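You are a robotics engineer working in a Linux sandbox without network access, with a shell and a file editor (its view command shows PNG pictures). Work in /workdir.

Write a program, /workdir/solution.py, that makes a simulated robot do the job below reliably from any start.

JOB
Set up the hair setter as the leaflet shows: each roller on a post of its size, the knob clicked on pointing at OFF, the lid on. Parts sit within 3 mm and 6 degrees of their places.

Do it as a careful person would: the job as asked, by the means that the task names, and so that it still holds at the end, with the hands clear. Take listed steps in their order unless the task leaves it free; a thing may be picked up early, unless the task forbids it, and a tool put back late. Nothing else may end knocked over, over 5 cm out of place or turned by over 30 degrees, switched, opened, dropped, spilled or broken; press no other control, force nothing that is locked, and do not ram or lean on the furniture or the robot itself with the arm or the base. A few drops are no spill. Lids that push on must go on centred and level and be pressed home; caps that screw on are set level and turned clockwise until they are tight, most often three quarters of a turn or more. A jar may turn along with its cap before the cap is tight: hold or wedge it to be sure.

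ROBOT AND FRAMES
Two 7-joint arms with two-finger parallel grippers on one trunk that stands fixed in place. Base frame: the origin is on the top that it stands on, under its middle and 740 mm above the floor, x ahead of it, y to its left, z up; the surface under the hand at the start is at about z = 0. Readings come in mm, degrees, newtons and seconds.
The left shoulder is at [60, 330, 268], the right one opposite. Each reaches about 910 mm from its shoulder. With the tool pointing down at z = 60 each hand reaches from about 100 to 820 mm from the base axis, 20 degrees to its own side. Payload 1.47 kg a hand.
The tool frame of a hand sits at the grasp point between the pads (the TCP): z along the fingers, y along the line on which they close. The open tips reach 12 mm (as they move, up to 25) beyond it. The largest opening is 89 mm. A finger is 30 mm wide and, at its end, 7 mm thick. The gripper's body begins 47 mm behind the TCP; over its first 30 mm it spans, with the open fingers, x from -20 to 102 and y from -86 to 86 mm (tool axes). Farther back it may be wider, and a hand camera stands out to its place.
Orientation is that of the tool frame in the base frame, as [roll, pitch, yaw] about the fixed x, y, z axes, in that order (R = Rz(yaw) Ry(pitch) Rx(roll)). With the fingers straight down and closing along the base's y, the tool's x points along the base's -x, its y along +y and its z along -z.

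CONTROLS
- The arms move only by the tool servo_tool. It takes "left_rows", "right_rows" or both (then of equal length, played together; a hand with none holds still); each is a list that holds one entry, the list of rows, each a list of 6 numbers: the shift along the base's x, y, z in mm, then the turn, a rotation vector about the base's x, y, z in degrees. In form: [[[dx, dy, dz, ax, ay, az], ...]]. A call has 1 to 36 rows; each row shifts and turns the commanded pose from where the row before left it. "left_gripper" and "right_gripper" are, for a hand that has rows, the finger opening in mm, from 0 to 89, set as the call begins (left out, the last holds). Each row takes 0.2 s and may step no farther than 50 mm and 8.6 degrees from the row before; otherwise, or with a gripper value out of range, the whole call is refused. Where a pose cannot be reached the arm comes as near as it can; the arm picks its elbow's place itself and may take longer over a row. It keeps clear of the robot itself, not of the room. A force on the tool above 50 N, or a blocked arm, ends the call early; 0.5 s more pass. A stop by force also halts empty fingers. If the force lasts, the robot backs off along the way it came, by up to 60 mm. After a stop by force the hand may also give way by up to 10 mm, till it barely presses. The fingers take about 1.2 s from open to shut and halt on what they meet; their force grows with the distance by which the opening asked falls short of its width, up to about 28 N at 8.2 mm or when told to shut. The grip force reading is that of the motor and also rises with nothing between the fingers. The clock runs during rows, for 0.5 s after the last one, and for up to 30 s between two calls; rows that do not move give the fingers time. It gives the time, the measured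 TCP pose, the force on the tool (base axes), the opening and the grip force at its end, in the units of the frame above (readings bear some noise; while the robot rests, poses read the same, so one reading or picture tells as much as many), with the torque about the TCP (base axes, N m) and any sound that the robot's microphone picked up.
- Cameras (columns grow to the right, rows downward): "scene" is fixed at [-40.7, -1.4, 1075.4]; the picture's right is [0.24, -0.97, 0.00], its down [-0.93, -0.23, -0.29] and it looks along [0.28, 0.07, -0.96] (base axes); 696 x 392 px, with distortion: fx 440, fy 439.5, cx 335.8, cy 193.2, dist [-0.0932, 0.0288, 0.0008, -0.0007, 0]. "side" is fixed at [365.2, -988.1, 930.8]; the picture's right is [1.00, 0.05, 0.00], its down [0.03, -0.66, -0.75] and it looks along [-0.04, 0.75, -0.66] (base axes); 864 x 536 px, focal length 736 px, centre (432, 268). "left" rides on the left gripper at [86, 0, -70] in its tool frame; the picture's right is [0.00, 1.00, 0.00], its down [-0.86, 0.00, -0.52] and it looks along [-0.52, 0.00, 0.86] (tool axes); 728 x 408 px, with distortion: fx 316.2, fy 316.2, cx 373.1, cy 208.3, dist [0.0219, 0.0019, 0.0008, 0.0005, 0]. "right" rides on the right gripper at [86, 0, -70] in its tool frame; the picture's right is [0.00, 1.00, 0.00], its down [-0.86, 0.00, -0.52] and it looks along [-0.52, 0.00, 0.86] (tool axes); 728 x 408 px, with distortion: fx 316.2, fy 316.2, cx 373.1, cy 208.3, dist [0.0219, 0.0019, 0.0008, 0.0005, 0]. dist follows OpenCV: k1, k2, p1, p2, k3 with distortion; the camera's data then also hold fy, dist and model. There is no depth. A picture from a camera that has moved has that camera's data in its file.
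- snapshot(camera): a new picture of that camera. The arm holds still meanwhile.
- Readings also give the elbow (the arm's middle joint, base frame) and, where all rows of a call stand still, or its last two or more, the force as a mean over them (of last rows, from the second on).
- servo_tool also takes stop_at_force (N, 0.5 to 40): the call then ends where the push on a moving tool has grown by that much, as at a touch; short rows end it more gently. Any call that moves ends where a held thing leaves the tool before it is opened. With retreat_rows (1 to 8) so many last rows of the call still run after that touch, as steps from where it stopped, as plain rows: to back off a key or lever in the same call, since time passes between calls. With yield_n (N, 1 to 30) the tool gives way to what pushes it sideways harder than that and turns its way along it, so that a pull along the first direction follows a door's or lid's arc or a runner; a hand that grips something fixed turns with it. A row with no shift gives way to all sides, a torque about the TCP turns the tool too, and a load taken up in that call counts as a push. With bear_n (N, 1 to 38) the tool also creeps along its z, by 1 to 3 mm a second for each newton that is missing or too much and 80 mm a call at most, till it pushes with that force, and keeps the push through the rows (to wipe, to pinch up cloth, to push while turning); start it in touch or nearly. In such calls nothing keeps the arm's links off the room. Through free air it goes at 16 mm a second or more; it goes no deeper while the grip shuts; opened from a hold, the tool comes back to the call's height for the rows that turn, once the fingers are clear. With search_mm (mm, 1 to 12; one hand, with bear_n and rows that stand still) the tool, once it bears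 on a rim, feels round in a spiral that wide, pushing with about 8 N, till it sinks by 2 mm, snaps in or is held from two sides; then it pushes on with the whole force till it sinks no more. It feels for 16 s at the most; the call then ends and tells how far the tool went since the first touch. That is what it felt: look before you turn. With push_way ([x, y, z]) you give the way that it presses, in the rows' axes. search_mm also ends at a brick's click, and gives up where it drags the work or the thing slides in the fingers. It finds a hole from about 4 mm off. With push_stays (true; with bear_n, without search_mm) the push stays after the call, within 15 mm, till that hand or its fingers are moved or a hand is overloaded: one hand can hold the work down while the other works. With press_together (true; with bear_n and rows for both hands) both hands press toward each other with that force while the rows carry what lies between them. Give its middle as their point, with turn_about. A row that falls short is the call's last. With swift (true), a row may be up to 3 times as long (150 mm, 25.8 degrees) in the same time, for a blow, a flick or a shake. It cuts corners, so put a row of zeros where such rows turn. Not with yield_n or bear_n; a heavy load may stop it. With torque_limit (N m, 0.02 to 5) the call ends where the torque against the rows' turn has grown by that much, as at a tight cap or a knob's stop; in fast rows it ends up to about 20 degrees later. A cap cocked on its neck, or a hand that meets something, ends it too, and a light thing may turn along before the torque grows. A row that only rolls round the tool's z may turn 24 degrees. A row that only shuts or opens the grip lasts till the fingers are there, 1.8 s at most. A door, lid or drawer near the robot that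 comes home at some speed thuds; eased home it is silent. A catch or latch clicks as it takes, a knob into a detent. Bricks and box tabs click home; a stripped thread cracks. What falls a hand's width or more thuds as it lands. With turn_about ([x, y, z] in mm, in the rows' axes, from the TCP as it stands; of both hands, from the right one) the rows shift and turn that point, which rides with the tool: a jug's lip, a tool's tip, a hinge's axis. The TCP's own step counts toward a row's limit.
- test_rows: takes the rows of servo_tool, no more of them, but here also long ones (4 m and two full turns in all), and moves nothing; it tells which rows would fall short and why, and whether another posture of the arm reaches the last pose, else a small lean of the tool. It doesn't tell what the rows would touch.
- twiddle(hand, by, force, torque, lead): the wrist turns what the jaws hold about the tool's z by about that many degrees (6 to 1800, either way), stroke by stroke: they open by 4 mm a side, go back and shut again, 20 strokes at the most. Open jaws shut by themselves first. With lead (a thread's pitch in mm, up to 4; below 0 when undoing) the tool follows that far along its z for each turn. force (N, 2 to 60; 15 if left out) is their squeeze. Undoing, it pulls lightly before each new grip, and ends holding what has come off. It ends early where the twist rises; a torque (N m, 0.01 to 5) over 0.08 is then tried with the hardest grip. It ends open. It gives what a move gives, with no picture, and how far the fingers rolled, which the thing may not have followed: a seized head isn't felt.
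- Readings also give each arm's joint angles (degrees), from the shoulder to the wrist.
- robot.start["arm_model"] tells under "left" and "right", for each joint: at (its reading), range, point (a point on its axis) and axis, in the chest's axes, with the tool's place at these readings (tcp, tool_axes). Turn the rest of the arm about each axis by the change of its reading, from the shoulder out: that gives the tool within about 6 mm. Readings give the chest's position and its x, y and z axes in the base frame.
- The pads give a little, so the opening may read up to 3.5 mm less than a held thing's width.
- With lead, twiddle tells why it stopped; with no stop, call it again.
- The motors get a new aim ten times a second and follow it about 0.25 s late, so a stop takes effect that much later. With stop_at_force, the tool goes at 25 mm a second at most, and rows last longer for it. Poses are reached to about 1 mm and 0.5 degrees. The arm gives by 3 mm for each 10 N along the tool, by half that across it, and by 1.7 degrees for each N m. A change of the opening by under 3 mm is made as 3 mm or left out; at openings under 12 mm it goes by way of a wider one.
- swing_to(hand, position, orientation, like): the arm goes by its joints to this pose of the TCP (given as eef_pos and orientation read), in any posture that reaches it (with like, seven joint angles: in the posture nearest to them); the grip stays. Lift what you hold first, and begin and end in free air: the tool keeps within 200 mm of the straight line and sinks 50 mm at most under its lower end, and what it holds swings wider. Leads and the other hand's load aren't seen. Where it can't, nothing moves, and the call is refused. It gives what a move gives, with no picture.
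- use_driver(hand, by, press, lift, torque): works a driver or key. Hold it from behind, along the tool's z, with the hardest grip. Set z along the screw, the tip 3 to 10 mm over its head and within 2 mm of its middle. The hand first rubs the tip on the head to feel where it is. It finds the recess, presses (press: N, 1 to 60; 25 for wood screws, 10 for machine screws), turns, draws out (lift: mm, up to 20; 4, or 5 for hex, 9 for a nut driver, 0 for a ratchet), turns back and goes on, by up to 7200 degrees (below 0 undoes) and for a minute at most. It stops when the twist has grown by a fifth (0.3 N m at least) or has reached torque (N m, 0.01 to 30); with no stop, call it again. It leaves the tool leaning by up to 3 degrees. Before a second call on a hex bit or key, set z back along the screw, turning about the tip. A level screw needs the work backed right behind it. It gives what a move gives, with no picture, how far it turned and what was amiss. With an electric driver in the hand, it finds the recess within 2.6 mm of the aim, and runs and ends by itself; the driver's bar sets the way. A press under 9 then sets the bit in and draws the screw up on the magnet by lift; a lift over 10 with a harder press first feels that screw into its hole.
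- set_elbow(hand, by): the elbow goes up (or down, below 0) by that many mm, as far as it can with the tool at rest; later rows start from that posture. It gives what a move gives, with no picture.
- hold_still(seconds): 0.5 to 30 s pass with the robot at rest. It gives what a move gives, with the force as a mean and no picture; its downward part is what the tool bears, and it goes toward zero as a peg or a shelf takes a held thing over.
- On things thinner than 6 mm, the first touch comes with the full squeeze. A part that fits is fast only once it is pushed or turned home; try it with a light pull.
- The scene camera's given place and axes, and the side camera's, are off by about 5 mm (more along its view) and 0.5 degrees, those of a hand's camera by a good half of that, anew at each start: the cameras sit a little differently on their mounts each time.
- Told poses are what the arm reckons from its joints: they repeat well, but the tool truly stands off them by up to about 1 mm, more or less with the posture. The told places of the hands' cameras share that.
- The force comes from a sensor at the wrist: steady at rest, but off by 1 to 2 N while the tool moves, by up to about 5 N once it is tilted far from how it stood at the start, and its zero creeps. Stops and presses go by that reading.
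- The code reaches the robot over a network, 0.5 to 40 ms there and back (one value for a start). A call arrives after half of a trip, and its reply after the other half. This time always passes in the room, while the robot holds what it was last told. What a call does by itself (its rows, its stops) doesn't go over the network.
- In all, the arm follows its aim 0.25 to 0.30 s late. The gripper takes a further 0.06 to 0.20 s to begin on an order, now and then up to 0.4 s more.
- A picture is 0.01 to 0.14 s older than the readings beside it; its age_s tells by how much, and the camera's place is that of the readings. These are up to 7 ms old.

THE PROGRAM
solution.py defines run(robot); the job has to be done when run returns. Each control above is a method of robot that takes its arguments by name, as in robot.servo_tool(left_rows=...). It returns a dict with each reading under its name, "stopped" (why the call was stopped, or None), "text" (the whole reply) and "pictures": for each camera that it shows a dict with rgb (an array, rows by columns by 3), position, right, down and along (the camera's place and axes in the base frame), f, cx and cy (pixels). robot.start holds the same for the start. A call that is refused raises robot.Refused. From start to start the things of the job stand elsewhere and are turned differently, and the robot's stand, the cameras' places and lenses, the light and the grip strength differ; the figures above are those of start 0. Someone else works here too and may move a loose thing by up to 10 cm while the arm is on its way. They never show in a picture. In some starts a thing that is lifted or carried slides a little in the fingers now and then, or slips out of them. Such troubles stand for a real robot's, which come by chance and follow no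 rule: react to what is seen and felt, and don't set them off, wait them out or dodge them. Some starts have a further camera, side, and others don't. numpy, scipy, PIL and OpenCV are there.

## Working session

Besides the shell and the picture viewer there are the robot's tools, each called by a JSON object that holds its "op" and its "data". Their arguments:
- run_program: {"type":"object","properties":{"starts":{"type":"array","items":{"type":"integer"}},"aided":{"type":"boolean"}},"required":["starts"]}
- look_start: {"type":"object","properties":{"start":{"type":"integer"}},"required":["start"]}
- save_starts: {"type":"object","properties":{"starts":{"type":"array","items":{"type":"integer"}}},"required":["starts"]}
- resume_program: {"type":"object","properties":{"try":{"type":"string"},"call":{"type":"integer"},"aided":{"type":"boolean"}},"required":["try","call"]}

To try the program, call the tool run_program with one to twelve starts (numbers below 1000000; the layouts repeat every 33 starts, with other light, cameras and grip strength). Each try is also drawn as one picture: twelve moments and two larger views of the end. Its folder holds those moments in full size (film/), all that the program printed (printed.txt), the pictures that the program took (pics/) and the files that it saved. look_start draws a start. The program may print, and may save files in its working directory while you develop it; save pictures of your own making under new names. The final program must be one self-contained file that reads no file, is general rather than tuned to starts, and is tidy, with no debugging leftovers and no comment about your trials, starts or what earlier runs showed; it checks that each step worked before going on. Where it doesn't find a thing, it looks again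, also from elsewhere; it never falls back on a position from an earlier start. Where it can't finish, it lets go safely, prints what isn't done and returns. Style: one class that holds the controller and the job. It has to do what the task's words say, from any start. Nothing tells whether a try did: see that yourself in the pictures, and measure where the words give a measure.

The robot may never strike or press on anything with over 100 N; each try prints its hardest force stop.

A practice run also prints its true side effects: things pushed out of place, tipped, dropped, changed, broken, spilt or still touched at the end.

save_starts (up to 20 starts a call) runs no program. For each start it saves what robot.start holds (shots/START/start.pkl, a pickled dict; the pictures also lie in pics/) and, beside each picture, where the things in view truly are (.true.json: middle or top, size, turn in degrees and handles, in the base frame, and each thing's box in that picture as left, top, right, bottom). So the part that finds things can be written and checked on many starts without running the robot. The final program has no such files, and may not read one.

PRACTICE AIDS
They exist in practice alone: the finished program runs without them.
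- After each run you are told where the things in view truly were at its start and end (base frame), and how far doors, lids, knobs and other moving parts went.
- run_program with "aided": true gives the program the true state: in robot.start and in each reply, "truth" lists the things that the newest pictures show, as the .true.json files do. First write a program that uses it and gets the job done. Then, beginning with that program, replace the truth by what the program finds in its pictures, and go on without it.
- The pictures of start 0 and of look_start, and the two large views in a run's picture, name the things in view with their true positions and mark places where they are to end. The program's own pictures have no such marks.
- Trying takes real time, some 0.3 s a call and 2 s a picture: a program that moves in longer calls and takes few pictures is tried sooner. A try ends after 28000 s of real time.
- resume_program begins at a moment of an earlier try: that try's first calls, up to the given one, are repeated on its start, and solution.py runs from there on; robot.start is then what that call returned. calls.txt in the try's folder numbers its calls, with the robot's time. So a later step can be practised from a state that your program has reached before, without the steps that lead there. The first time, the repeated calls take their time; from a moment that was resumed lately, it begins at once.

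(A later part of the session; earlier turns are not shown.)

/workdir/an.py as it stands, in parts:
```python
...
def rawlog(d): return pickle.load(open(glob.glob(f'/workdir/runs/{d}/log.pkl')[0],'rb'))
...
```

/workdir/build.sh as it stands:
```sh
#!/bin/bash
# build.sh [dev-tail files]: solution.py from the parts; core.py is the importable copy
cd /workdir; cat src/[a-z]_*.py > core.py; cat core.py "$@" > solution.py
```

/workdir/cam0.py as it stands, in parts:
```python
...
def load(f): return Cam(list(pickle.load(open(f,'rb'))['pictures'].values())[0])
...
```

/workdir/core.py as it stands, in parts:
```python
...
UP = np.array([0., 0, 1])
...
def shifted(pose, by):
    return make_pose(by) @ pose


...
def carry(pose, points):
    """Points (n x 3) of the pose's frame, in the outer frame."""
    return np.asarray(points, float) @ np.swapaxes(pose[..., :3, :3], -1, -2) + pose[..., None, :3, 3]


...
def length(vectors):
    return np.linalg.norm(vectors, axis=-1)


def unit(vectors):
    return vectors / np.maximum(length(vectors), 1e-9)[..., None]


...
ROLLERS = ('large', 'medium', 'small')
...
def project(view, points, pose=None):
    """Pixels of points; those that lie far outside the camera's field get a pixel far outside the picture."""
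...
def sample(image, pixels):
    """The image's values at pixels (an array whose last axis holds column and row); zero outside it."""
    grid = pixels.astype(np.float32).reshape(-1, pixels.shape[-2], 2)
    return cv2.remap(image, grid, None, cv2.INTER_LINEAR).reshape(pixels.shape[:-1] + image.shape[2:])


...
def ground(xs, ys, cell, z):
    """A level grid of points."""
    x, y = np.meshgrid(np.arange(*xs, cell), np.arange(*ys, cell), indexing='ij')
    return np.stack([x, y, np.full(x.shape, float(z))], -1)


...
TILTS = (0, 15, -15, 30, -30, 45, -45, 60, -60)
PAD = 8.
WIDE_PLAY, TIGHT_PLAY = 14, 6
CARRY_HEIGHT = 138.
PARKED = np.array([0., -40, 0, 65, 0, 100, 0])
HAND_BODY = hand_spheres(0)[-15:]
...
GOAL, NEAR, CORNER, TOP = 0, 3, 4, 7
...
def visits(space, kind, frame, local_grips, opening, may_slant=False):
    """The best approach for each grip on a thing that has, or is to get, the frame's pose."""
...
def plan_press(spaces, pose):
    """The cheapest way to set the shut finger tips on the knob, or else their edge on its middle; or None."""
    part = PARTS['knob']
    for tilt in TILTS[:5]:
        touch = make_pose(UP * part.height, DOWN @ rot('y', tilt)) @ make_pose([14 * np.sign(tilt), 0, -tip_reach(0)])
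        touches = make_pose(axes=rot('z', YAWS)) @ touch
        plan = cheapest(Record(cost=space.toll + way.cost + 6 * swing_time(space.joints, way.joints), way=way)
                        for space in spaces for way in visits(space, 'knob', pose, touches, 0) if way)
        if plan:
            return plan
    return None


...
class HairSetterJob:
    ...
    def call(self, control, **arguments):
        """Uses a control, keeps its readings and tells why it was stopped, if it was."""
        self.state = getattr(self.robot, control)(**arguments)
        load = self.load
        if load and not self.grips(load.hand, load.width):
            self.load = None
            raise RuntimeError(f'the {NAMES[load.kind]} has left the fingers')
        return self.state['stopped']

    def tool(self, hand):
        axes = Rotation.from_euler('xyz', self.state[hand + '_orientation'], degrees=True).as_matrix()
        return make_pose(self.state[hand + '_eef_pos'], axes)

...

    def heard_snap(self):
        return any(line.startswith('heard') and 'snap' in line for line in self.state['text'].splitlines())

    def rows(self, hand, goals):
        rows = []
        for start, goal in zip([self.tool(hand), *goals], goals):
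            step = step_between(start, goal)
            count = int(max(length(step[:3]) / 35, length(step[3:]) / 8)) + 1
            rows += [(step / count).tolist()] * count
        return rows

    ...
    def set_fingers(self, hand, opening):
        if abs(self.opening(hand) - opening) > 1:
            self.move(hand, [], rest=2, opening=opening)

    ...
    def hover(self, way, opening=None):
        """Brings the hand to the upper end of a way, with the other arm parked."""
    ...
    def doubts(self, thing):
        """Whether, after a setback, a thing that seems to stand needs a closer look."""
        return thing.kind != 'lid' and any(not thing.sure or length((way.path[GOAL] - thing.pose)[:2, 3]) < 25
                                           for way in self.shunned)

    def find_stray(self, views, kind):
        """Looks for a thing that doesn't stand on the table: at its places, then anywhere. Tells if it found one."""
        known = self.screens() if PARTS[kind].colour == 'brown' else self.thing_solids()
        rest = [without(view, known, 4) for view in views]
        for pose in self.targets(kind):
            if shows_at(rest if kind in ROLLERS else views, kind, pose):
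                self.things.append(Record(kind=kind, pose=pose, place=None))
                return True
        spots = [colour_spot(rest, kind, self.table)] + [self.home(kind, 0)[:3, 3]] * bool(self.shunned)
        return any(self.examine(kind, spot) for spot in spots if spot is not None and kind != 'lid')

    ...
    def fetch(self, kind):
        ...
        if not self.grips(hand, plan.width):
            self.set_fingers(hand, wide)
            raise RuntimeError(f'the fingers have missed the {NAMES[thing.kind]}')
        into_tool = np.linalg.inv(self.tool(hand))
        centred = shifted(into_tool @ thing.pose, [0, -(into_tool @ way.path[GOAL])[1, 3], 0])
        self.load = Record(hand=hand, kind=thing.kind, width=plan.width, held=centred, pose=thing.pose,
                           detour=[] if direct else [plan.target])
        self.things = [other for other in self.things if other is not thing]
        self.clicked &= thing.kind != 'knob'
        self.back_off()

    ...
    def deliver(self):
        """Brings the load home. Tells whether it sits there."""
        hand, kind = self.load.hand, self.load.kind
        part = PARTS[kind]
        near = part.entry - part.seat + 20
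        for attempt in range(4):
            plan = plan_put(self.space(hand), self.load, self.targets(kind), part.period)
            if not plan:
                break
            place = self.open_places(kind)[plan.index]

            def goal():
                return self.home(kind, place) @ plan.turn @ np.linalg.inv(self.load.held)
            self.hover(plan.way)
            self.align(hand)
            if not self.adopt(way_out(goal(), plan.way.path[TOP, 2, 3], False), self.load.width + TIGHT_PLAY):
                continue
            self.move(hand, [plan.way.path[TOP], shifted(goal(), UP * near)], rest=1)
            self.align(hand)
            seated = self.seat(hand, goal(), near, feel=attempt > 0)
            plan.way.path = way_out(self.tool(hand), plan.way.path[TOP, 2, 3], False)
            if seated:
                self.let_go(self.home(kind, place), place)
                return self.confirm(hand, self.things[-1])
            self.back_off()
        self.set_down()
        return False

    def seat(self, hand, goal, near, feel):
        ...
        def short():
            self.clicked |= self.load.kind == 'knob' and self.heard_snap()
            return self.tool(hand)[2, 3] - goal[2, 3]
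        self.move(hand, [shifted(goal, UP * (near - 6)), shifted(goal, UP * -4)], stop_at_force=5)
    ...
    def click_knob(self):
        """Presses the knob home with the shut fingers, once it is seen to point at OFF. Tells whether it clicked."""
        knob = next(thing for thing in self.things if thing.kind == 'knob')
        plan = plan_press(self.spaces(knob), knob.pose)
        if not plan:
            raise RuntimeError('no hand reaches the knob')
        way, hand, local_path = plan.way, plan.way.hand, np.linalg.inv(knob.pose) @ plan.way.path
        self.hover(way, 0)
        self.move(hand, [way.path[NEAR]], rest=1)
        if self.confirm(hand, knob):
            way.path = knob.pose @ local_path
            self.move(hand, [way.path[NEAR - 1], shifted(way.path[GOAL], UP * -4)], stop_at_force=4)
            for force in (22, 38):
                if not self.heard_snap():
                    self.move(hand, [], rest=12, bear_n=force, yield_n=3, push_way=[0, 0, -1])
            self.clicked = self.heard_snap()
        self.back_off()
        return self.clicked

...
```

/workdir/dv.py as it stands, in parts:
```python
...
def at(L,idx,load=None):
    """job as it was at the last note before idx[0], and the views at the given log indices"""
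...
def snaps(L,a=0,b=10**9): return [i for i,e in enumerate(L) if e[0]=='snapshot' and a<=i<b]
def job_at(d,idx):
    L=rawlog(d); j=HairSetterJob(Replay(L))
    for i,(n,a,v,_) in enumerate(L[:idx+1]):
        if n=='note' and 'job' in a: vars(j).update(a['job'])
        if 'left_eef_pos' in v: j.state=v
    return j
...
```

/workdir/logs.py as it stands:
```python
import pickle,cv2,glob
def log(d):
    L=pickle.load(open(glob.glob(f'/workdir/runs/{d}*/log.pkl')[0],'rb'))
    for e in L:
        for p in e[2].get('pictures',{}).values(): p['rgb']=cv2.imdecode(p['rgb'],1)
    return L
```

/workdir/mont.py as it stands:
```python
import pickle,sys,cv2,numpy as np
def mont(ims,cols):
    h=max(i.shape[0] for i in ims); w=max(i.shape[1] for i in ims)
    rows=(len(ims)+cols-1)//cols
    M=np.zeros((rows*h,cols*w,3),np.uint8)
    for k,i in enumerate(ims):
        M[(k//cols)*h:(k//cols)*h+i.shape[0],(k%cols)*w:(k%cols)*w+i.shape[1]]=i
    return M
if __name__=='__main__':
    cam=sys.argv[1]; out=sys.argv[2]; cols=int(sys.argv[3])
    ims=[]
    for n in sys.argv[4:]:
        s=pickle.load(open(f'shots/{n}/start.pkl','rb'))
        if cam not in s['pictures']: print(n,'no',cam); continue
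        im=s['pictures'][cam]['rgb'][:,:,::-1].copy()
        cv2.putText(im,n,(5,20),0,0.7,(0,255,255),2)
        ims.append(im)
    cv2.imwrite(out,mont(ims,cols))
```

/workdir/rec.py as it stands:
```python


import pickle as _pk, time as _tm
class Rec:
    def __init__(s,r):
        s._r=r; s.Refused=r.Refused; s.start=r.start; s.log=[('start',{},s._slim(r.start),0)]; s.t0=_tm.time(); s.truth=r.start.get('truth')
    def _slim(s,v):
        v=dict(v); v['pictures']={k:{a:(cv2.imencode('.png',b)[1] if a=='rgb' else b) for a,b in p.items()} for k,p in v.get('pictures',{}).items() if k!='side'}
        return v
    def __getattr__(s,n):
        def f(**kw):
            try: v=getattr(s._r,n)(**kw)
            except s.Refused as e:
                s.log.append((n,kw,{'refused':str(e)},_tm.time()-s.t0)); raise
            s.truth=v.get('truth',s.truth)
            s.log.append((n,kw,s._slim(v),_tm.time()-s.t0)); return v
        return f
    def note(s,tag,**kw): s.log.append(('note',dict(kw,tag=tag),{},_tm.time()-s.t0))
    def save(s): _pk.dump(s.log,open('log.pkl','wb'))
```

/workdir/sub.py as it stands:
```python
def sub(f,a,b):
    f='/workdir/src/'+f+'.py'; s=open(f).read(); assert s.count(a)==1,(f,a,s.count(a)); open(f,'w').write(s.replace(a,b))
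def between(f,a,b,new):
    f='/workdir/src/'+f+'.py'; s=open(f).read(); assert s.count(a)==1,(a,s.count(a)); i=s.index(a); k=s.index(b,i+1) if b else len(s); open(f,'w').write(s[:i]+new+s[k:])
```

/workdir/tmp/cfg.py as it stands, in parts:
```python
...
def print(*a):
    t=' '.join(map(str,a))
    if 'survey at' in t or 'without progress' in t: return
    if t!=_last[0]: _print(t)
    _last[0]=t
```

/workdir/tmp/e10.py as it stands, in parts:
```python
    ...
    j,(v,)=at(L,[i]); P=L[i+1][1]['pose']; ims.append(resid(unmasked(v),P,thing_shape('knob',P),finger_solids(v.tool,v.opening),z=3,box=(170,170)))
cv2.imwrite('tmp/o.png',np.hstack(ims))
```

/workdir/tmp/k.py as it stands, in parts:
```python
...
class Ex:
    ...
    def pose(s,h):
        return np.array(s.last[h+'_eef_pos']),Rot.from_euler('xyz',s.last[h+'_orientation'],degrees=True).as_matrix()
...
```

View /workdir/runs/020_start148/film.png

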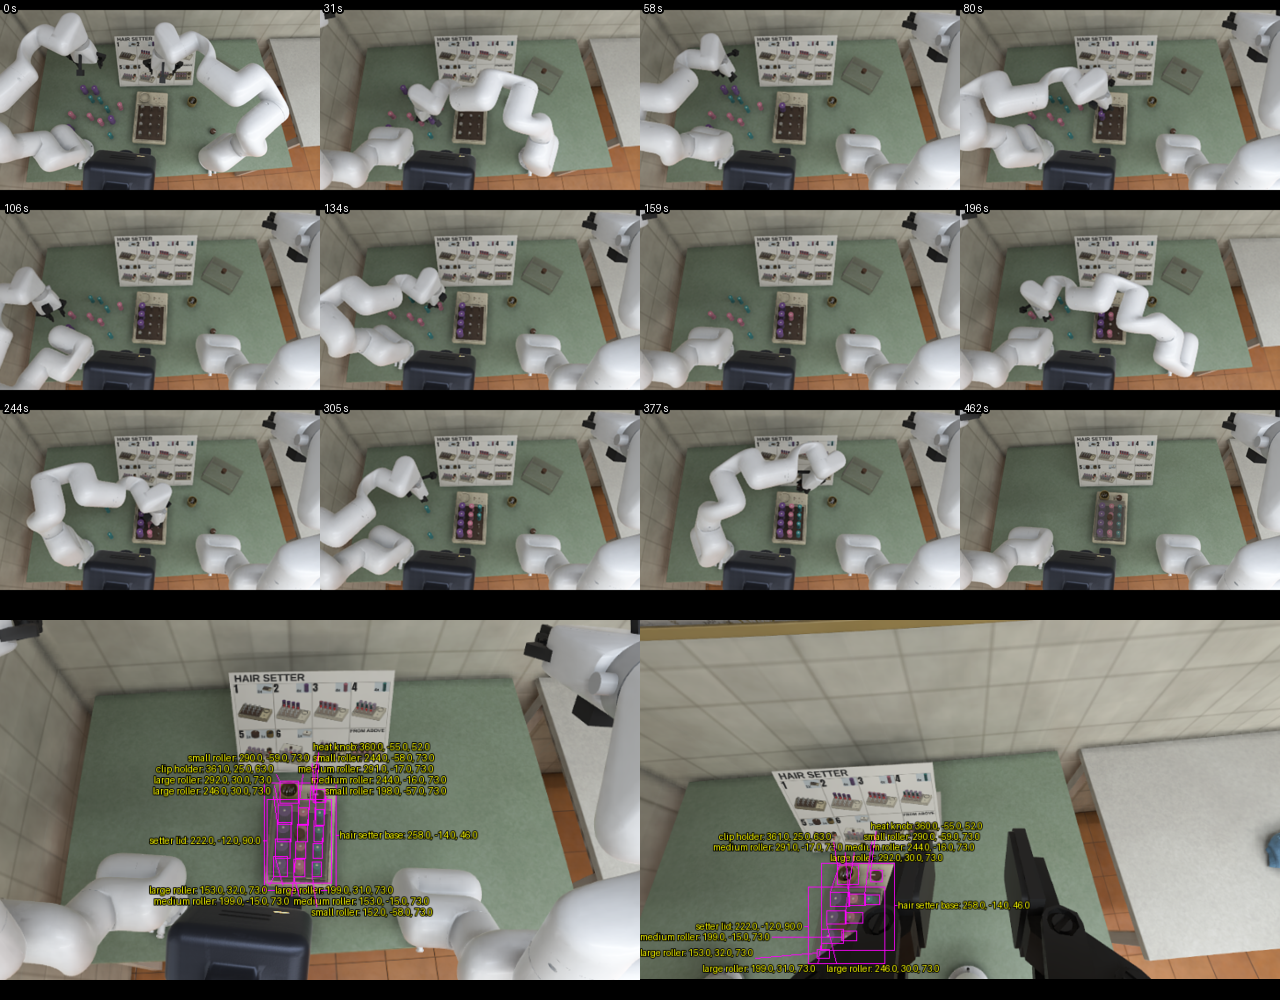

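```bash
cd /workdir; cat > tmp/e12.py <<'E'
import sys; sys.path.insert(0,'/workdir')
from an import *
import glob
ims=[]
for p in sorted(glob.glob('runs/019*/log.pkl')+glob.glob('runs/020*/log.pkl')):
    d=p.split('/')[1]; L=rawlog(d)
    i=[i for i,(n,a,v,_) in enumerate(L) if n=='note' and a.get('where')=='confirm' and a['kind']=='knob'][-1]
    S=L[i-1][1]['pose']; j,(v,)=at(L,[i-2])
    g=ground((139-42,139+42),(-40-42,-40+48),.35,42.3)
    im=sample(v.rgb.astype(np.float32),project(v,carry(S,g))); im=np.clip(im*200/np.percentile(im,90),0,255).astype(np.uint8)[...,::-1].copy()
    cv2.putText(im,d[9:],(2,14),0,.5,(0,0,255),1); ims.append(im)
cv2.imwrite('tmp/o.png',np.vstack([np.hstack(ims[k:k+6]) for k in range(0,24,6)]))
E
python tmp/e12.py
```

```text
(no output)
```

View /workdir/tmp/o.png

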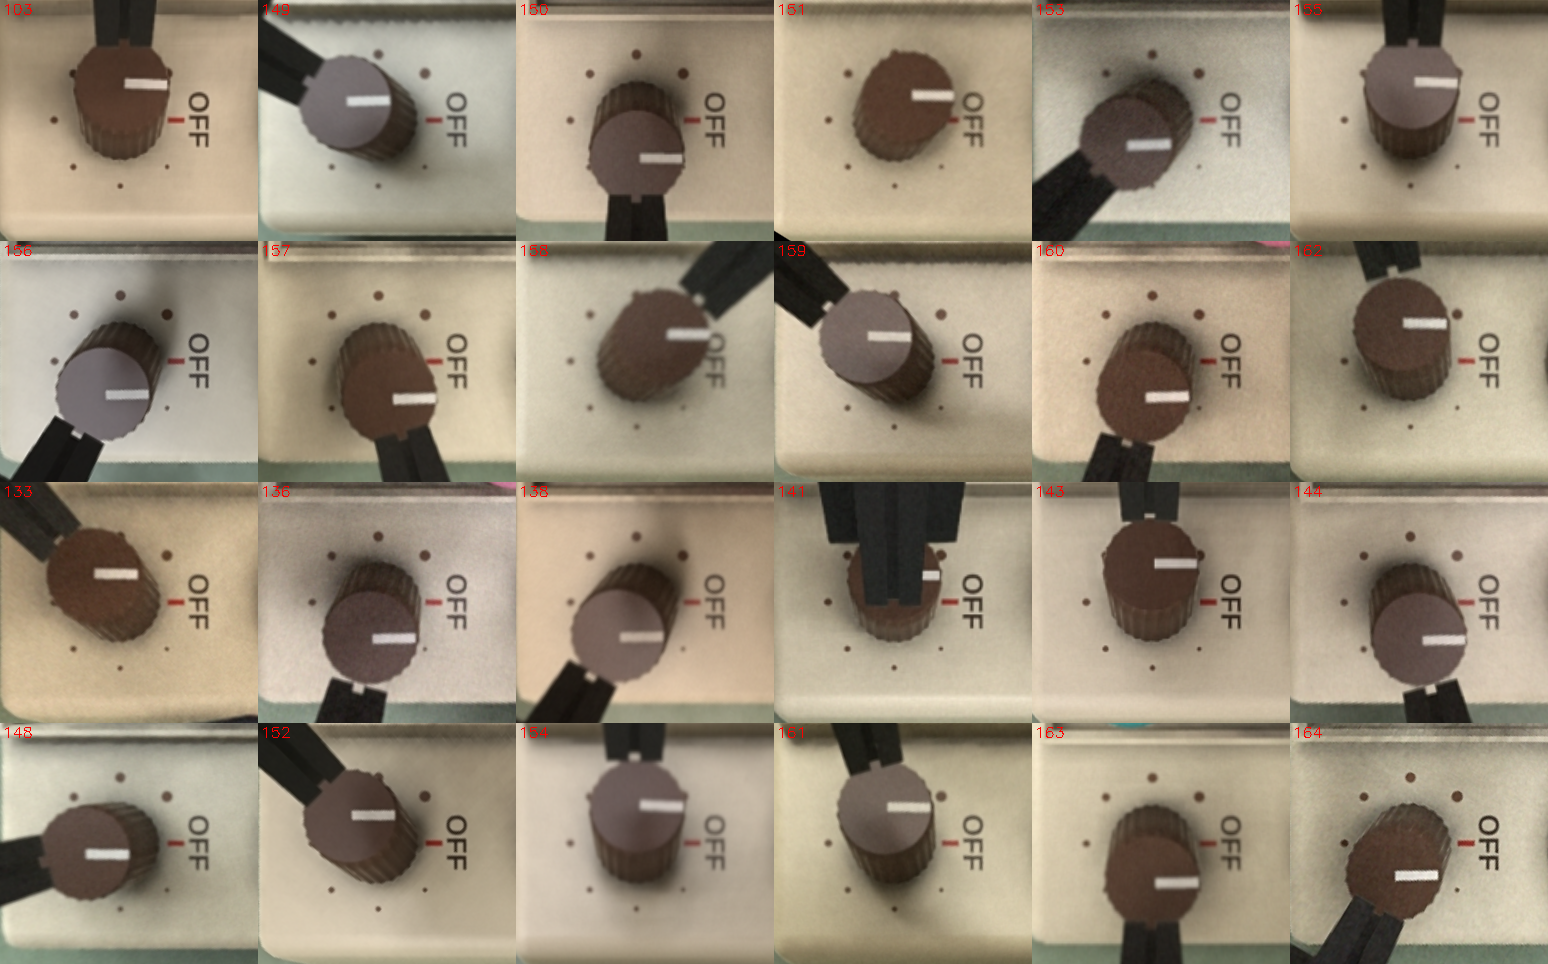

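```bash
cd /workdir; cat > tmp/e13.py <<'E'
import sys; sys.path.insert(0,'/workdir')
from an import *
import glob
best=None
for p in sorted(glob.glob('runs/019*/log.pkl')+glob.glob('runs/020*/log.pkl')):
    d=p.split('/')[1]; L=rawlog(d); out=[]
    for i,(n,a,v,_) in enumerate(L):
        for l in v.get('text','').split('\n'):
            if l.startswith('heard'): out.append(f"{i}:{l[7:]}:{a.get('bear_n') or a.get('stop_at_force')}")
    print(d[9:],*out,end=' | ')
L=rawlog('020_start148'); j=job_at('020_start148',100); B=j.room[2]
def score(i):
    p=L[i][2]['pictures'][L[i][1]['camera']]; r=B.pose[:3,3]-p['position']; return unit(r)@p['along']-length(r)/1500
i=max(snaps(L),key=score); j,(v,)=at(L,[i])
g=ground((-175,175),(-240,240),.4,0); P=np.stack([g[...,2]-20,-g[...,1],-g[...,0]],-1)
cv2.imwrite('tmp/o.png',sample(v.rgb,project(v,carry(B.pose,P)))[...,::-1])
E
python tmp/e13.py; python an.py 019_start151 506 516
```

```text
103 759:thud:None 876:snap:22 | 149 553:snap:38 | 150 518:snap:38 | 151 510:snap:5 | 153 551:snap:38 | 155 508:snap:38 | 156 522:snap:38 | 157 557:snap:38 | 158 140:thud:None 638:snap:38 | 159 435:thud:None 645:snap:22 | 160 605:snap:22 | 162 494:snap:22 | 133 508:snap:22 | 136 722:snap:22 | 138 515:snap:22 | 141 505:snap:22 | 143 554:snap:22 | 144 528:snap:38 | 148 549:snap:38 | 152 596:snap:38 | 154 539:snap:38 | 161 515:snap:38 | 163 528:snap:22 | 164 510:snap:22 | 506 servo r 382.8  [311.4, -376.1, 105.0] 30.0  
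507 snapshot
508     align None 0.91 51 [  12.7 -143.4   73.     0.    -0.1   89.8]
509     fit_setter None 0.95 301 [ 0.1  0.7 -0.3  0.2 -0.  -0.4]
510 servo r 385.1 {'stop_at_force': 5} [312.0, -376.1, 74.3] 30.0  ): the force on the tool changed by as much as  heard: snap
511 servo r 386.3 {'right_gripper': 36.0} [312.0, -376.4, 75.2] 36.1  
512 servo r 387.8  [312.1, -375.8, 200.1] 36.1  
513 snapshot
514     fit_setter None 0.99 403 [-0.6  0.7 -0.5  0.2  0.  -0.4]
515     confirm knob 0.99 84 [-1.4  0.2 -0.1  0.1  0.1  0.7]
```

View /workdir/tmp/o.png

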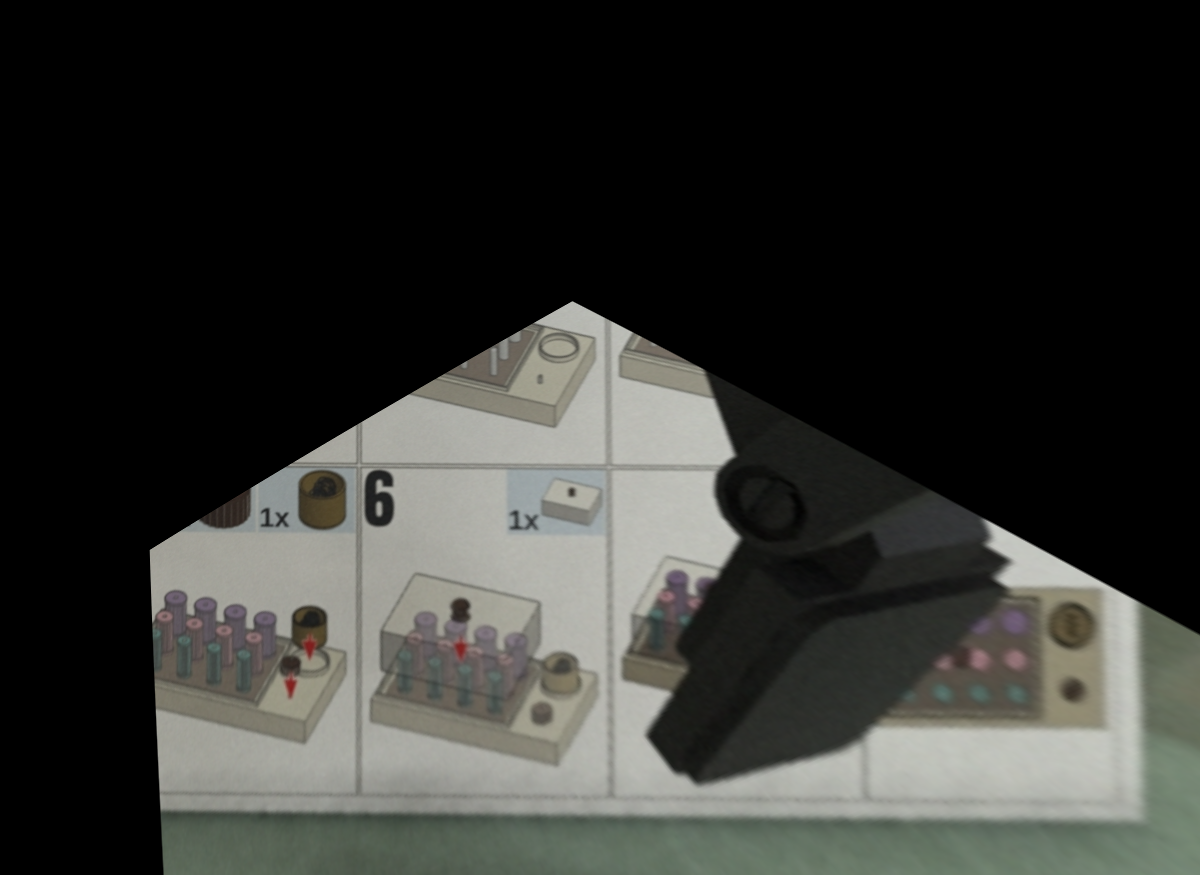

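```bash
cd /workdir; cat > tmp/ed.py <<'E'
import sys; sys.path.insert(0,'/workdir')
from sub import *
sub('f_job','''        """Uses a control, keeps its readings and tells why it was stopped, if it was."""
        self.state = getattr(self.robot, control)(**arguments)
''','''        """Uses a control, keeps its readings, listens for the knob's click and tells why it was stopped, if it was."""
        self.state = getattr(self.robot, control)(**arguments)
        self.clicked |= any(line.startswith('heard') and 'snap' in line for line in self.state['text'].splitlines())
''')
between('f_job','    def heard_snap','    def rows(','')
sub('f_job','''        self.clicked &= thing.kind != 'knob'
''','')
sub('f_job','''        near = part.entry - part.seat + 20
''','''        near = part.entry - part.seat + 20
        self.clicked &= kind != 'knob'
''')
sub('f_job','''            self.clicked |= self.load.kind == 'knob' and self.heard_snap()
''','')
sub('f_job','''                if not self.heard_snap():
                    self.move(hand, [], rest=12, bear_n=force, yield_n=3, push_way=[0, 0, -1])
            self.clicked = self.heard_snap()
''','''                if not self.clicked:
                    self.move(hand, [], rest=12, bear_n=force, yield_n=3, push_way=[0, 0, -1])
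            if not self.clicked:
                self.move(hand, [shifted(self.tool(hand), UP * -depth) for depth in range(1, 19)], stop_at_force=38)
''')
E
python tmp/ed.py; python an.py 020_start148 540 552; cat > tmp/cfg2.py <<'E'
class Hard(Dbg):
    def move(s,hand,goals,*a,**k):
        if 'bear_n' in k and 'yield_n' in k: k['bear_n']=9
        super().move(hand,goals,*a,**k)
        if k.get('stop_at_force')==38: print(s.state['stopped'],s.state[hand+'_wrist_force'],s.clicked,s.tool(hand)[:3,3])
    def steps_left(s): return [k for k in super().steps_left() if k=='knob']
    def click_knob(s):
        r=super().click_knob(); s.clicked=False; s.__class__=Again; Dbg0.click_knob(s); s.clicked=True; return r
class Again(Dbg):
    def move(s,hand,goals,*a,**k):
        super().move(hand,goals,*a,**k)
        if 'bear_n' in k or k.get('stop_at_force')==38: print('again',s.state['stopped'],s.state[hand+'_wrist_force'],s.clicked,s.tool(hand)[:3,3])
    def steps_left(s): return []
Dbg0=Dbg; Dbg=Hard
E
./build.sh rec.py dbg_tail.py tmp/cfg2.py
```

```text
540 servo l 387.7 {'left_gripper': 0.0} [359.3, -64.4, 200.0] 0.0  
541 swing l 389.2  [359.6, -55.2, 200.6] 0.0  
542 servo l 390.1  [358.6, -55.2, 199.4] 0.0  
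543 servo l 391.4  [358.6, -55.5, 121.3] 0.0  
544 snapshot
545     fit_setter None 1.00 205 [-2.6 -1.8  0.9 -0.1  0.2  0.7]
546     confirm knob 0.91 67 [-1.8 -0.6  0.8  0.2  0.5  0.2]
547 servo l 394.1 {'stop_at_force': 4} [358.7, -55.6, 86.4] 0.0  : the force on the tool changed by as much as w
548 servo l 397.0 {'bear_n': 22, 'yield_n': 3} [359.5, -56.8, 86.0] 0.0 [-1.8, 2.5, 22.0] 
549 servo l 399.9 {'bear_n': 38, 'yield_n': 3} [359.0, -56.7, 84.8] 0.0 [-2.1, 2.1, 38.2]  heard: snap
550 servo l 401.7  [351.7, -47.1, 175.9] 0.0  
```

{"op": "run_program", "data": {"starts": [148,141], "aided": true}}

```text
start 148: the program ran to its end; ended at 220 s after 128 calls; force stops 1, the hardest at 51 N; side effects: none; picture: runs/021_start148/film.png
truly, at the start (base frame, mm): hair setter base middle [258.0, -14.0, 46.0], turned -1.0 degrees; large roller middle [399.0, 305.0, 31.0], turned 172.0 degrees; large roller middle [398.0, 369.0, 31.0], turned -90.0 degrees; large roller middle [229.0, 191.0, 31.0], turned -131.0 degrees; large roller middle [168.0, 405.0, 31.0], turned -68.0 degrees; medium roller middle [213.0, 247.0, 31.0], turned -53.0 degrees; medium roller middle [309.0, 154.0, 31.0], turned -83.0 degrees; medium roller middle [239.0, 307.0, 31.0], turned -124.0 degrees; medium roller middle [243.0, 409.0, 31.0], turned 34.0 degrees; small roller middle [143.0, 187.0, 31.0], turned 116.0 degrees; small roller middle [342.0, 317.0, 31.0], turned -19.0 degrees; small roller middle [337.0, 268.0, 31.0], turned 86.0 degrees; small roller middle [287.0, 222.0, 31.0], turned 6.0 degrees; clip holder middle [359.0, -236.0, 21.0], turned -117.0 degrees; setter lid middle [530.0, -410.0, 48.0], turned -121.0 degrees; heat knob middle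 [199.0, -346.0, 9.0], turned 161.0 degrees
truly, at the end (base frame, mm): hair setter base middle [258.0, -14.0, 46.0], turned -1.0 degrees; large roller middle [399.0, 305.0, 31.0], turned 172.0 degrees; large roller middle [398.0, 369.0, 31.0], turned -90.0 degrees; large roller middle [229.0, 191.0, 31.0], turned -131.0 degrees; large roller middle [168.0, 405.0, 31.0], turned -68.0 degrees; medium roller middle [213.0, 247.0, 31.0], turned -53.0 degrees; medium roller middle [309.0, 154.0, 31.0], turned -83.0 degrees; medium roller middle [239.0, 307.0, 31.0], turned -124.0 degrees; medium roller middle [243.0, 409.0, 31.0], turned 34.0 degrees; small roller middle [143.0, 187.0, 31.0], turned 116.0 degrees; small roller middle [342.0, 317.0, 31.0], turned -19.0 degrees; small roller middle [337.0, 268.0, 31.0], turned 86.0 degrees; small roller middle [287.0, 222.0, 31.0], turned 6.0 degrees; clip holder middle [359.0, -236.0, 21.0], turned -117.0 degrees; setter lid middle [530.0, -410.0, 48.0], turned -121.0 degrees; heat knob middle [360.0, -55.0, 52.0], turned 1.0 degrees
Looking again: the knob has left the fingers.
  survey at 47 41.1
Looking again: there is no way to bring a knob home.
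  survey at 75 59.2
Looking again: the knob has left the fingers.
  survey at 130 119.3
stopped in row 18 (left hand): the force on the tool changed by as much as was asked; the commanded pose now lies on the row's line, as far along as the tool got [0.2, 0.2, 2.3] True [360.2 -56.7  85.3]
again None [-1.4, 2.7, 22.0] False [360.2 -56.3  84.9]
again None [-0.5, 2.4, 37.6] False [360.  -56.1  84.9]
again stopped in row 7 (left hand): the force on the tool passed its limit at 51 N (the readings are from after the stop); the commanded pose is now the measured one [-1.6, 2.4, 4.5] False [359.6 -55.2  85. ]
t 219.8 real 214

start 141: the program ran to its end; ended at 96 s after 53 calls; force stops 0; side effects: none; picture: runs/021_start141/film.png
truly, at the start (base frame, mm): hair setter base middle [287.0, 177.0, 46.0], turned -178.0 degrees; large roller middle [384.0, 579.0, 31.0], turned 33.0 degrees; large roller middle [543.0, 625.0, 31.0], turned -120.0 degrees; large roller middle [105.0, 493.0, 31.0], turned -76.0 degrees; large roller middle [66.0, 602.0, 31.0], turned -100.0 degrees; medium roller middle [212.0, 649.0, 31.0], turned -171.0 degrees; medium roller middle [208.0, 343.0, 31.0], turned 75.0 degrees; medium roller middle [250.0, 594.0, 31.0], turned 42.0 degrees; medium roller middle [236.0, 703.0, 31.0], turned -99.0 degrees; small roller middle [171.0, 463.0, 31.0], turned -166.0 degrees; small roller middle [436.0, 596.0, 31.0], turned 44.0 degrees; small roller middle [311.0, 405.0, 31.0], turned 63.0 degrees; small roller middle [308.0, 479.0, 31.0], turned -69.0 degrees; clip holder middle [97.0, 9.0, 21.0], turned -154.0 degrees; setter lid middle [349.0, -91.0, 48.0], turned -66.0 degrees; heat knob middle [47.0, 125.0, 9.0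], turned 16.0 degrees
truly, at the end (base frame, mm): hair setter base middle [287.0, 177.0, 46.0], turned -178.0 degrees; large roller middle [384.0, 579.0, 31.0], turned 33.0 degrees; large roller middle [543.0, 625.0, 31.0], turned -120.0 degrees; large roller middle [105.0, 493.0, 31.0], turned -76.0 degrees; large roller middle [66.0, 602.0, 31.0], turned -100.0 degrees; medium roller middle [212.0, 649.0, 31.0], turned -171.0 degrees; medium roller middle [208.0, 343.0, 31.0], turned 75.0 degrees; medium roller middle [250.0, 594.0, 31.0], turned 42.0 degrees; medium roller middle [236.0, 703.0, 31.0], turned -99.0 degrees; small roller middle [171.0, 463.0, 31.0], turned -166.0 degrees; small roller middle [436.0, 596.0, 31.0], turned 44.0 degrees; small roller middle [311.0, 405.0, 31.0], turned 63.0 degrees; small roller middle [308.0, 479.0, 31.0], turned -69.0 degrees; clip holder middle [97.0, 9.0, 21.0], turned -154.0 degrees; setter lid middle [349.0, -91.0, 48.0], turned -66.0 degrees; heat knob middle [183.0, 214.0, 52.0], turned -177.0 degrees
again None [-1.0, 5.1, 23.0] True [182.3 222.4  87.7]
  step without progress 85 []
t 96.1 real 97
```

```bash
cd /workdir; python an.py 021_start141 50 86 | grep -v "^[0-9]* swing"; python tl.py 021_start148 knob 30 185
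```

```text
50 servo r 60.1  [185.8, 212.5, 199.9] 30.0  
51 snapshot
52     align None 1.00 54 [-141.    33.8  167.6   -0.5    0.1   89.7]
53     fit_setter None 0.96 253 [-0.1 -0.6 -0.  -0.1  0.  -0.4]
55 servo r 61.9  [187.1, 213.7, 106.3] 30.0  
56 snapshot
57     align None 1.00 54 [-140.    35.4   73.9   -0.5   -0.2   89.9]
58     fit_setter None 0.87 203 [-0.3 -0.2 -0.4 -0.2 -0.1 -0.3]
59 servo r 64.3 {'stop_at_force': 5} [186.8, 214.4, 75.6] 30.0  ): the force on the tool changed by as much as 
60 servo r 65.7 {'right_gripper': 36.0} [186.8, 214.4, 75.5] 36.0  
61 servo r 67.4  [186.3, 214.5, 200.5] 36.0  
62 snapshot
63     fit_setter None 0.95 231 [-0.4 -1.   0.  -0.2  0.  -0.3]
64     confirm knob 0.91 77 [ 0.9 -0.3  1.1 -0.3 -0.2 -2.7]
68 servo l 73.7 {'left_gripper': 0.0} [231.8, 330.1, 790.2] 0.0  
70 servo l 78.2  [182.2, 220.7, 200.5] 0.0  
71 servo l 79.5  [182.6, 219.9, 123.8] 0.0  
72 snapshot
73     fit_setter None 0.99 294 [-0.4 -0.1 -0.2  0.  -0.2 -0.4]
74     confirm knob 0.78 32 [  -0.7    1.3    0.5   -0.1    0.  -104.4]
75 servo l 81.1  [182.3, 220.4, 200.3] 0.0  
77 servo l 83.0  [181.5, 222.8, 200.1] 0.0  
78 servo l 84.4  [181.9, 221.8, 124.3] 0.0  
79 snapshot
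80     fit_setter None 0.98 292 [-0.4 -0.3 -0.2 -0.  -0.2 -0.4]
81     confirm knob 0.85 33 [  -0.7    1.6    1.9   -0.3   -0.  -104.4]
82 servo l 86.9 {'stop_at_force': 4} [182.5, 222.6, 89.1] 0.0  : the force on the tool changed by as much as w
83 servo l 89.8 {'bear_n': 22, 'yield_n': 3} [182.3, 222.4, 87.7] 0.0 [-1.0, 5.1, 23.0]  heard: snap
84 servo l 91.6  [179.5, 226.6, 190.7] 0.0  
85 servo l 92.5  [181.7, 222.1, 200.3] 0.0  
36    inspect 1.00 85 [ 197.5 -347.5    9. ] lean 0 to -112 true [199.0, -346.0, 9.0] tilt 0 yaw 161.0
41    inspect 0.98 83 [ 197.8 -347.3    9. ] lean 0 to -112 true [199.0, -346.0, 9.0] tilt 0 yaw 161.0
44 l 20.0 29.6 [ 200.6 -344.4   31.9] z [-0.14 -0.22 -0.97] [-0.  0. -0.] true [200.0, -347.0, 9.0] tilt 0 yaw 161.0
110    fit_fallen 0.95 80 [ 254.8 -111.6   15. ] lean 90 to -90 true [255.0, -113.0, 15.0] tilt 90 yaw 0.0
119    inspect 0.98 83 [ 254.5 -113.5   15. ] lean 90 to -90 true [255.0, -113.0, 15.0] tilt 90 yaw 0.0
124    inspect 0.85 72 [ 254.9 -113.    15. ] lean 90 to -92 true [255.0, -113.0, 15.0] tilt 90 yaw 0.0
127 l 20.0 30.0 [ 254.  -133.    31.4] z [ 0.02  0.5  -0.87] [0. 0. 1.] true [255.0, -112.0, 15.0] tilt 90 yaw -1.0
128 l : the held thing left  20.0 [ 253.4 -163.5  170.8] z [ 0.01  0.5  -0.87] [0. 0. 1.] true [255.0, -126.0, 9.0] tilt 0 yaw 73.0
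165    fit_fallen 0.88 183 [ 253.7 -124.5    8.9] lean 0 to 156 true [255.0, -126.0, 9.0] tilt 0 yaw 73.0
174    inspect 1.00 85 [ 253.6 -126.9    8.9] lean 0 to 149 true [255.0, -126.0, 9.0] tilt 0 yaw 73.0
179    inspect 1.00 85 [ 253.9 -126.5    8.9] lean 0 to 153 true [255.0, -126.0, 9.0] tilt 0 yaw 73.0
182 l 20.0 29.6 [ 253.8 -127.    30.1] z [-0. -0. -1.] [0. 0. 0.] true [255.0, -126.0, 9.0] tilt 0 yaw 73.0
```

```bash
cd /workdir; python - <<'E'
from dv import *
j=job_at('021_start148',76)
for t in j.things:
    if t.kind=='knob': print(t, np.linalg.inv(j.setter)@t.pose)
print([w.path[0,:3,3] for w in j.shunned])
E
```

```text
namespace(kind='knob', pose=array([[  -0.55,    0.84,    0.  ,  251.62],
       [  -0.84,   -0.55,   -0.  , -110.28],
       [  -0.  ,   -0.  ,    1.  ,   -0.  ],
       [   0.  ,    0.  ,    0.  ,    1.  ]]), place=None, sure=np.True_) [[ -0.54   0.84  -0.    34.44]
 [ -0.84  -0.54  -0.   -96.8 ]
 [ -0.     0.     1.     0.3 ]
 [  0.     0.     0.     1.  ]]
[array([355.67, -59.03,  75.78])]
```

```bash
cd /workdir; cat > tmp/ed.py <<'E'
import sys; sys.path.insert(0,'/workdir')
from sub import *
between('f_job',"        return thing.kind != 'lid' and any(not thing.sure",'    def find_stray','''        if not self.shunned or thing.kind == 'lid':
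            return False
        squat_and_next = thing.kind not in ROLLERS and thing.kind in self.steps_left()[:1]
        tried = any(length((way.path[GOAL] - thing.pose)[:2, 3]) < 25 for way in self.shunned)
        return squat_and_next or tried or not thing.sure

''')
sub('f_job','''[shifted(self.tool(hand), UP * -depth) for depth in range(1, 19)], stop_at_force=38)''','''[shifted(self.tool(hand), UP * -3)], rest=4, stop_at_force=10)''')
sub('f_job','self.hover(way, 0)','self.hover(way, PEEP_OPENING)')
sub('f_job','''            way.path = knob.pose @ local_path
''','''            way.path = knob.pose @ local_path
            self.set_fingers(hand, 0)
''')
sub('e_plan','''                        for space in spaces for way in visits(space, 'knob', pose, touches, 0) if way)''','''                        for space in spaces for way in visits(space, 'knob', pose, touches, PEEP_OPENING) if way)''')
sub('e_plan','WIDE_PLAY, TIGHT_PLAY = 14, 6\n','WIDE_PLAY, TIGHT_PLAY = 14, 6   # by how much the fingers open wider than a thing\nPEEP_OPENING = 36               # lets the camera see the knob between the fingers\n')
sub('e_plan','PAD = 8.\n','PAD = 8.                        # from a finger\'s tip to the middle of its pad\n')
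sub('e_plan','CARRY_HEIGHT = 138.\n','CARRY_HEIGHT = 138.             # of a carried thing\'s underside\n')
E
python tmp/ed.py; sed -i 's/==38/==10/g' tmp/cfg2.py; sed -i "/k\['bear_n'\]=9/d" tmp/cfg2.py; ./build.sh rec.py dbg_tail.py tmp/cfg2.py
```

```text
(no output)
```

{"op": "run_program", "data": {"starts": [148,141], "aided": true}}

```text
start 148: the program ran to its end; ended at 88 s after 56 calls; force stops 0; side effects: none; picture: runs/022_start148/film.png
truly, at the start (base frame, mm): hair setter base middle [258.0, -14.0, 46.0], turned -1.0 degrees; large roller middle [399.0, 305.0, 31.0], turned 172.0 degrees; large roller middle [398.0, 369.0, 31.0], turned -90.0 degrees; large roller middle [229.0, 191.0, 31.0], turned -131.0 degrees; large roller middle [168.0, 405.0, 31.0], turned -68.0 degrees; medium roller middle [213.0, 247.0, 31.0], turned -53.0 degrees; medium roller middle [309.0, 154.0, 31.0], turned -83.0 degrees; medium roller middle [239.0, 307.0, 31.0], turned -124.0 degrees; medium roller middle [243.0, 409.0, 31.0], turned 34.0 degrees; small roller middle [143.0, 187.0, 31.0], turned 116.0 degrees; small roller middle [342.0, 317.0, 31.0], turned -19.0 degrees; small roller middle [337.0, 268.0, 31.0], turned 86.0 degrees; small roller middle [287.0, 222.0, 31.0], turned 6.0 degrees; clip holder middle [359.0, -236.0, 21.0], turned -117.0 degrees; setter lid middle [530.0, -410.0, 48.0], turned -121.0 degrees; heat knob middle [199.0, -346.0, 9.0], turned 161.0 degrees
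truly, at the end (base frame, mm): hair setter base middle [258.0, -14.0, 46.0], turned -1.0 degrees; large roller middle [399.0, 305.0, 31.0], turned 172.0 degrees; large roller middle [398.0, 369.0, 31.0], turned -90.0 degrees; large roller middle [229.0, 191.0, 31.0], turned -131.0 degrees; large roller middle [168.0, 405.0, 31.0], turned -68.0 degrees; medium roller middle [213.0, 247.0, 31.0], turned -53.0 degrees; medium roller middle [309.0, 154.0, 31.0], turned -83.0 degrees; medium roller middle [239.0, 307.0, 31.0], turned -124.0 degrees; medium roller middle [243.0, 409.0, 31.0], turned 34.0 degrees; small roller middle [143.0, 187.0, 31.0], turned 116.0 degrees; small roller middle [342.0, 317.0, 31.0], turned -19.0 degrees; small roller middle [337.0, 268.0, 31.0], turned 86.0 degrees; small roller middle [287.0, 222.0, 31.0], turned 6.0 degrees; clip holder middle [359.0, -236.0, 21.0], turned -117.0 degrees; setter lid middle [530.0, -410.0, 48.0], turned -121.0 degrees; heat knob middle [360.0, -55.0, 52.0], turned -2.0 degrees
again None [-1.1, 0.7, 20.4] False [359.3 -55.7  85.2]
again None [-1.9, 2.0, 37.8] False [359.2 -55.8  85. ]
again None [-2.2, 4.2, 42.9] False [359.2 -55.8  85. ]
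t 87.8 real 94

start 141: the program ran to its end; ended at 107 s after 62 calls; force stops 0; side effects: none; picture: runs/022_start141/film.png
truly, at the start (base frame, mm): hair setter base middle [287.0, 177.0, 46.0], turned -178.0 degrees; large roller middle [384.0, 579.0, 31.0], turned 33.0 degrees; large roller middle [543.0, 625.0, 31.0], turned -120.0 degrees; large roller middle [105.0, 493.0, 31.0], turned -76.0 degrees; large roller middle [66.0, 602.0, 31.0], turned -100.0 degrees; medium roller middle [212.0, 649.0, 31.0], turned -171.0 degrees; medium roller middle [208.0, 343.0, 31.0], turned 75.0 degrees; medium roller middle [250.0, 594.0, 31.0], turned 42.0 degrees; medium roller middle [236.0, 703.0, 31.0], turned -99.0 degrees; small roller middle [171.0, 463.0, 31.0], turned -166.0 degrees; small roller middle [436.0, 596.0, 31.0], turned 44.0 degrees; small roller middle [311.0, 405.0, 31.0], turned 63.0 degrees; small roller middle [308.0, 479.0, 31.0], turned -69.0 degrees; clip holder middle [97.0, 9.0, 21.0], turned -154.0 degrees; setter lid middle [349.0, -91.0, 48.0], turned -66.0 degrees; heat knob middle [47.0, 125.0, 9.0], turned 16.0 degrees
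truly, at the end (base frame, mm): hair setter base middle [287.0, 177.0, 46.0], turned -178.0 degrees; large roller middle [384.0, 579.0, 31.0], turned 33.0 degrees; large roller middle [543.0, 625.0, 31.0], turned -120.0 degrees; large roller middle [105.0, 493.0, 31.0], turned -76.0 degrees; large roller middle [66.0, 602.0, 31.0], turned -100.0 degrees; medium roller middle [212.0, 649.0, 31.0], turned -171.0 degrees; medium roller middle [208.0, 343.0, 31.0], turned 75.0 degrees; medium roller middle [250.0, 594.0, 31.0], turned 42.0 degrees; medium roller middle [236.0, 703.0, 31.0], turned -99.0 degrees; small roller middle [171.0, 463.0, 31.0], turned -166.0 degrees; small roller middle [436.0, 596.0, 31.0], turned 44.0 degrees; small roller middle [311.0, 405.0, 31.0], turned 63.0 degrees; small roller middle [308.0, 479.0, 31.0], turned -69.0 degrees; clip holder middle [97.0, 9.0, 21.0], turned -154.0 degrees; setter lid middle [349.0, -91.0, 48.0], turned -66.0 degrees; heat knob middle [183.0, 214.0, 52.0], turned -179.0 degrees
again None [-0.3, 2.6, 21.7] False [181.9 222.2  87.4]
again None [-3.0, 0.3, 35.6] False [182.2 223.2  87.1]
again stopped in row 3 (left hand): the force on the tool changed by as much as was asked; the commanded pose now lies on the row's line, as far along as the tool got [-1.0, 0.3, 2.4] False [182.3 223.1  87.4]
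t 106.7 real 113
```

```bash
cd /workdir; for d in 022_start148 022_start141; do python an.py $d 0 400 | grep confirm; done;  export OMP_NUM_THREADS=1; (python fake.py $(seq 0 2 32) > tmp/f0.txt 2>&1 &  python fake.py $(seq 1 2 31) > tmp/f1.txt 2>&1; wait); cat tmp/f0.txt tmp/f1.txt | awk '!/cpu/ || /RELAY/ || NF!=22'; cat tmp/f?.txt | wc -l
```

```text
61     confirm knob 0.95 81 [-0.6  0.5  1.9 -0.3 -0.   1. ]
68     confirm knob 0.92 78 [-1.5  0.   0.3  0.1  0.4  0.6]
80     confirm knob 0.92 78 [-1.1  0.3  0.2 -0.1  0.2  0.2]
67     confirm knob 0.91 77 [ 1.5 -0.5  0.6 -0.4 -0.2 -1.4]
77     confirm knob 0.92 78 [-0.1  1.   0.5 -0.1  0.3  0.1]
88     confirm knob 0.94 80 [-0.5  1.   0.2 -0.2  0.3  0. ]
36
```

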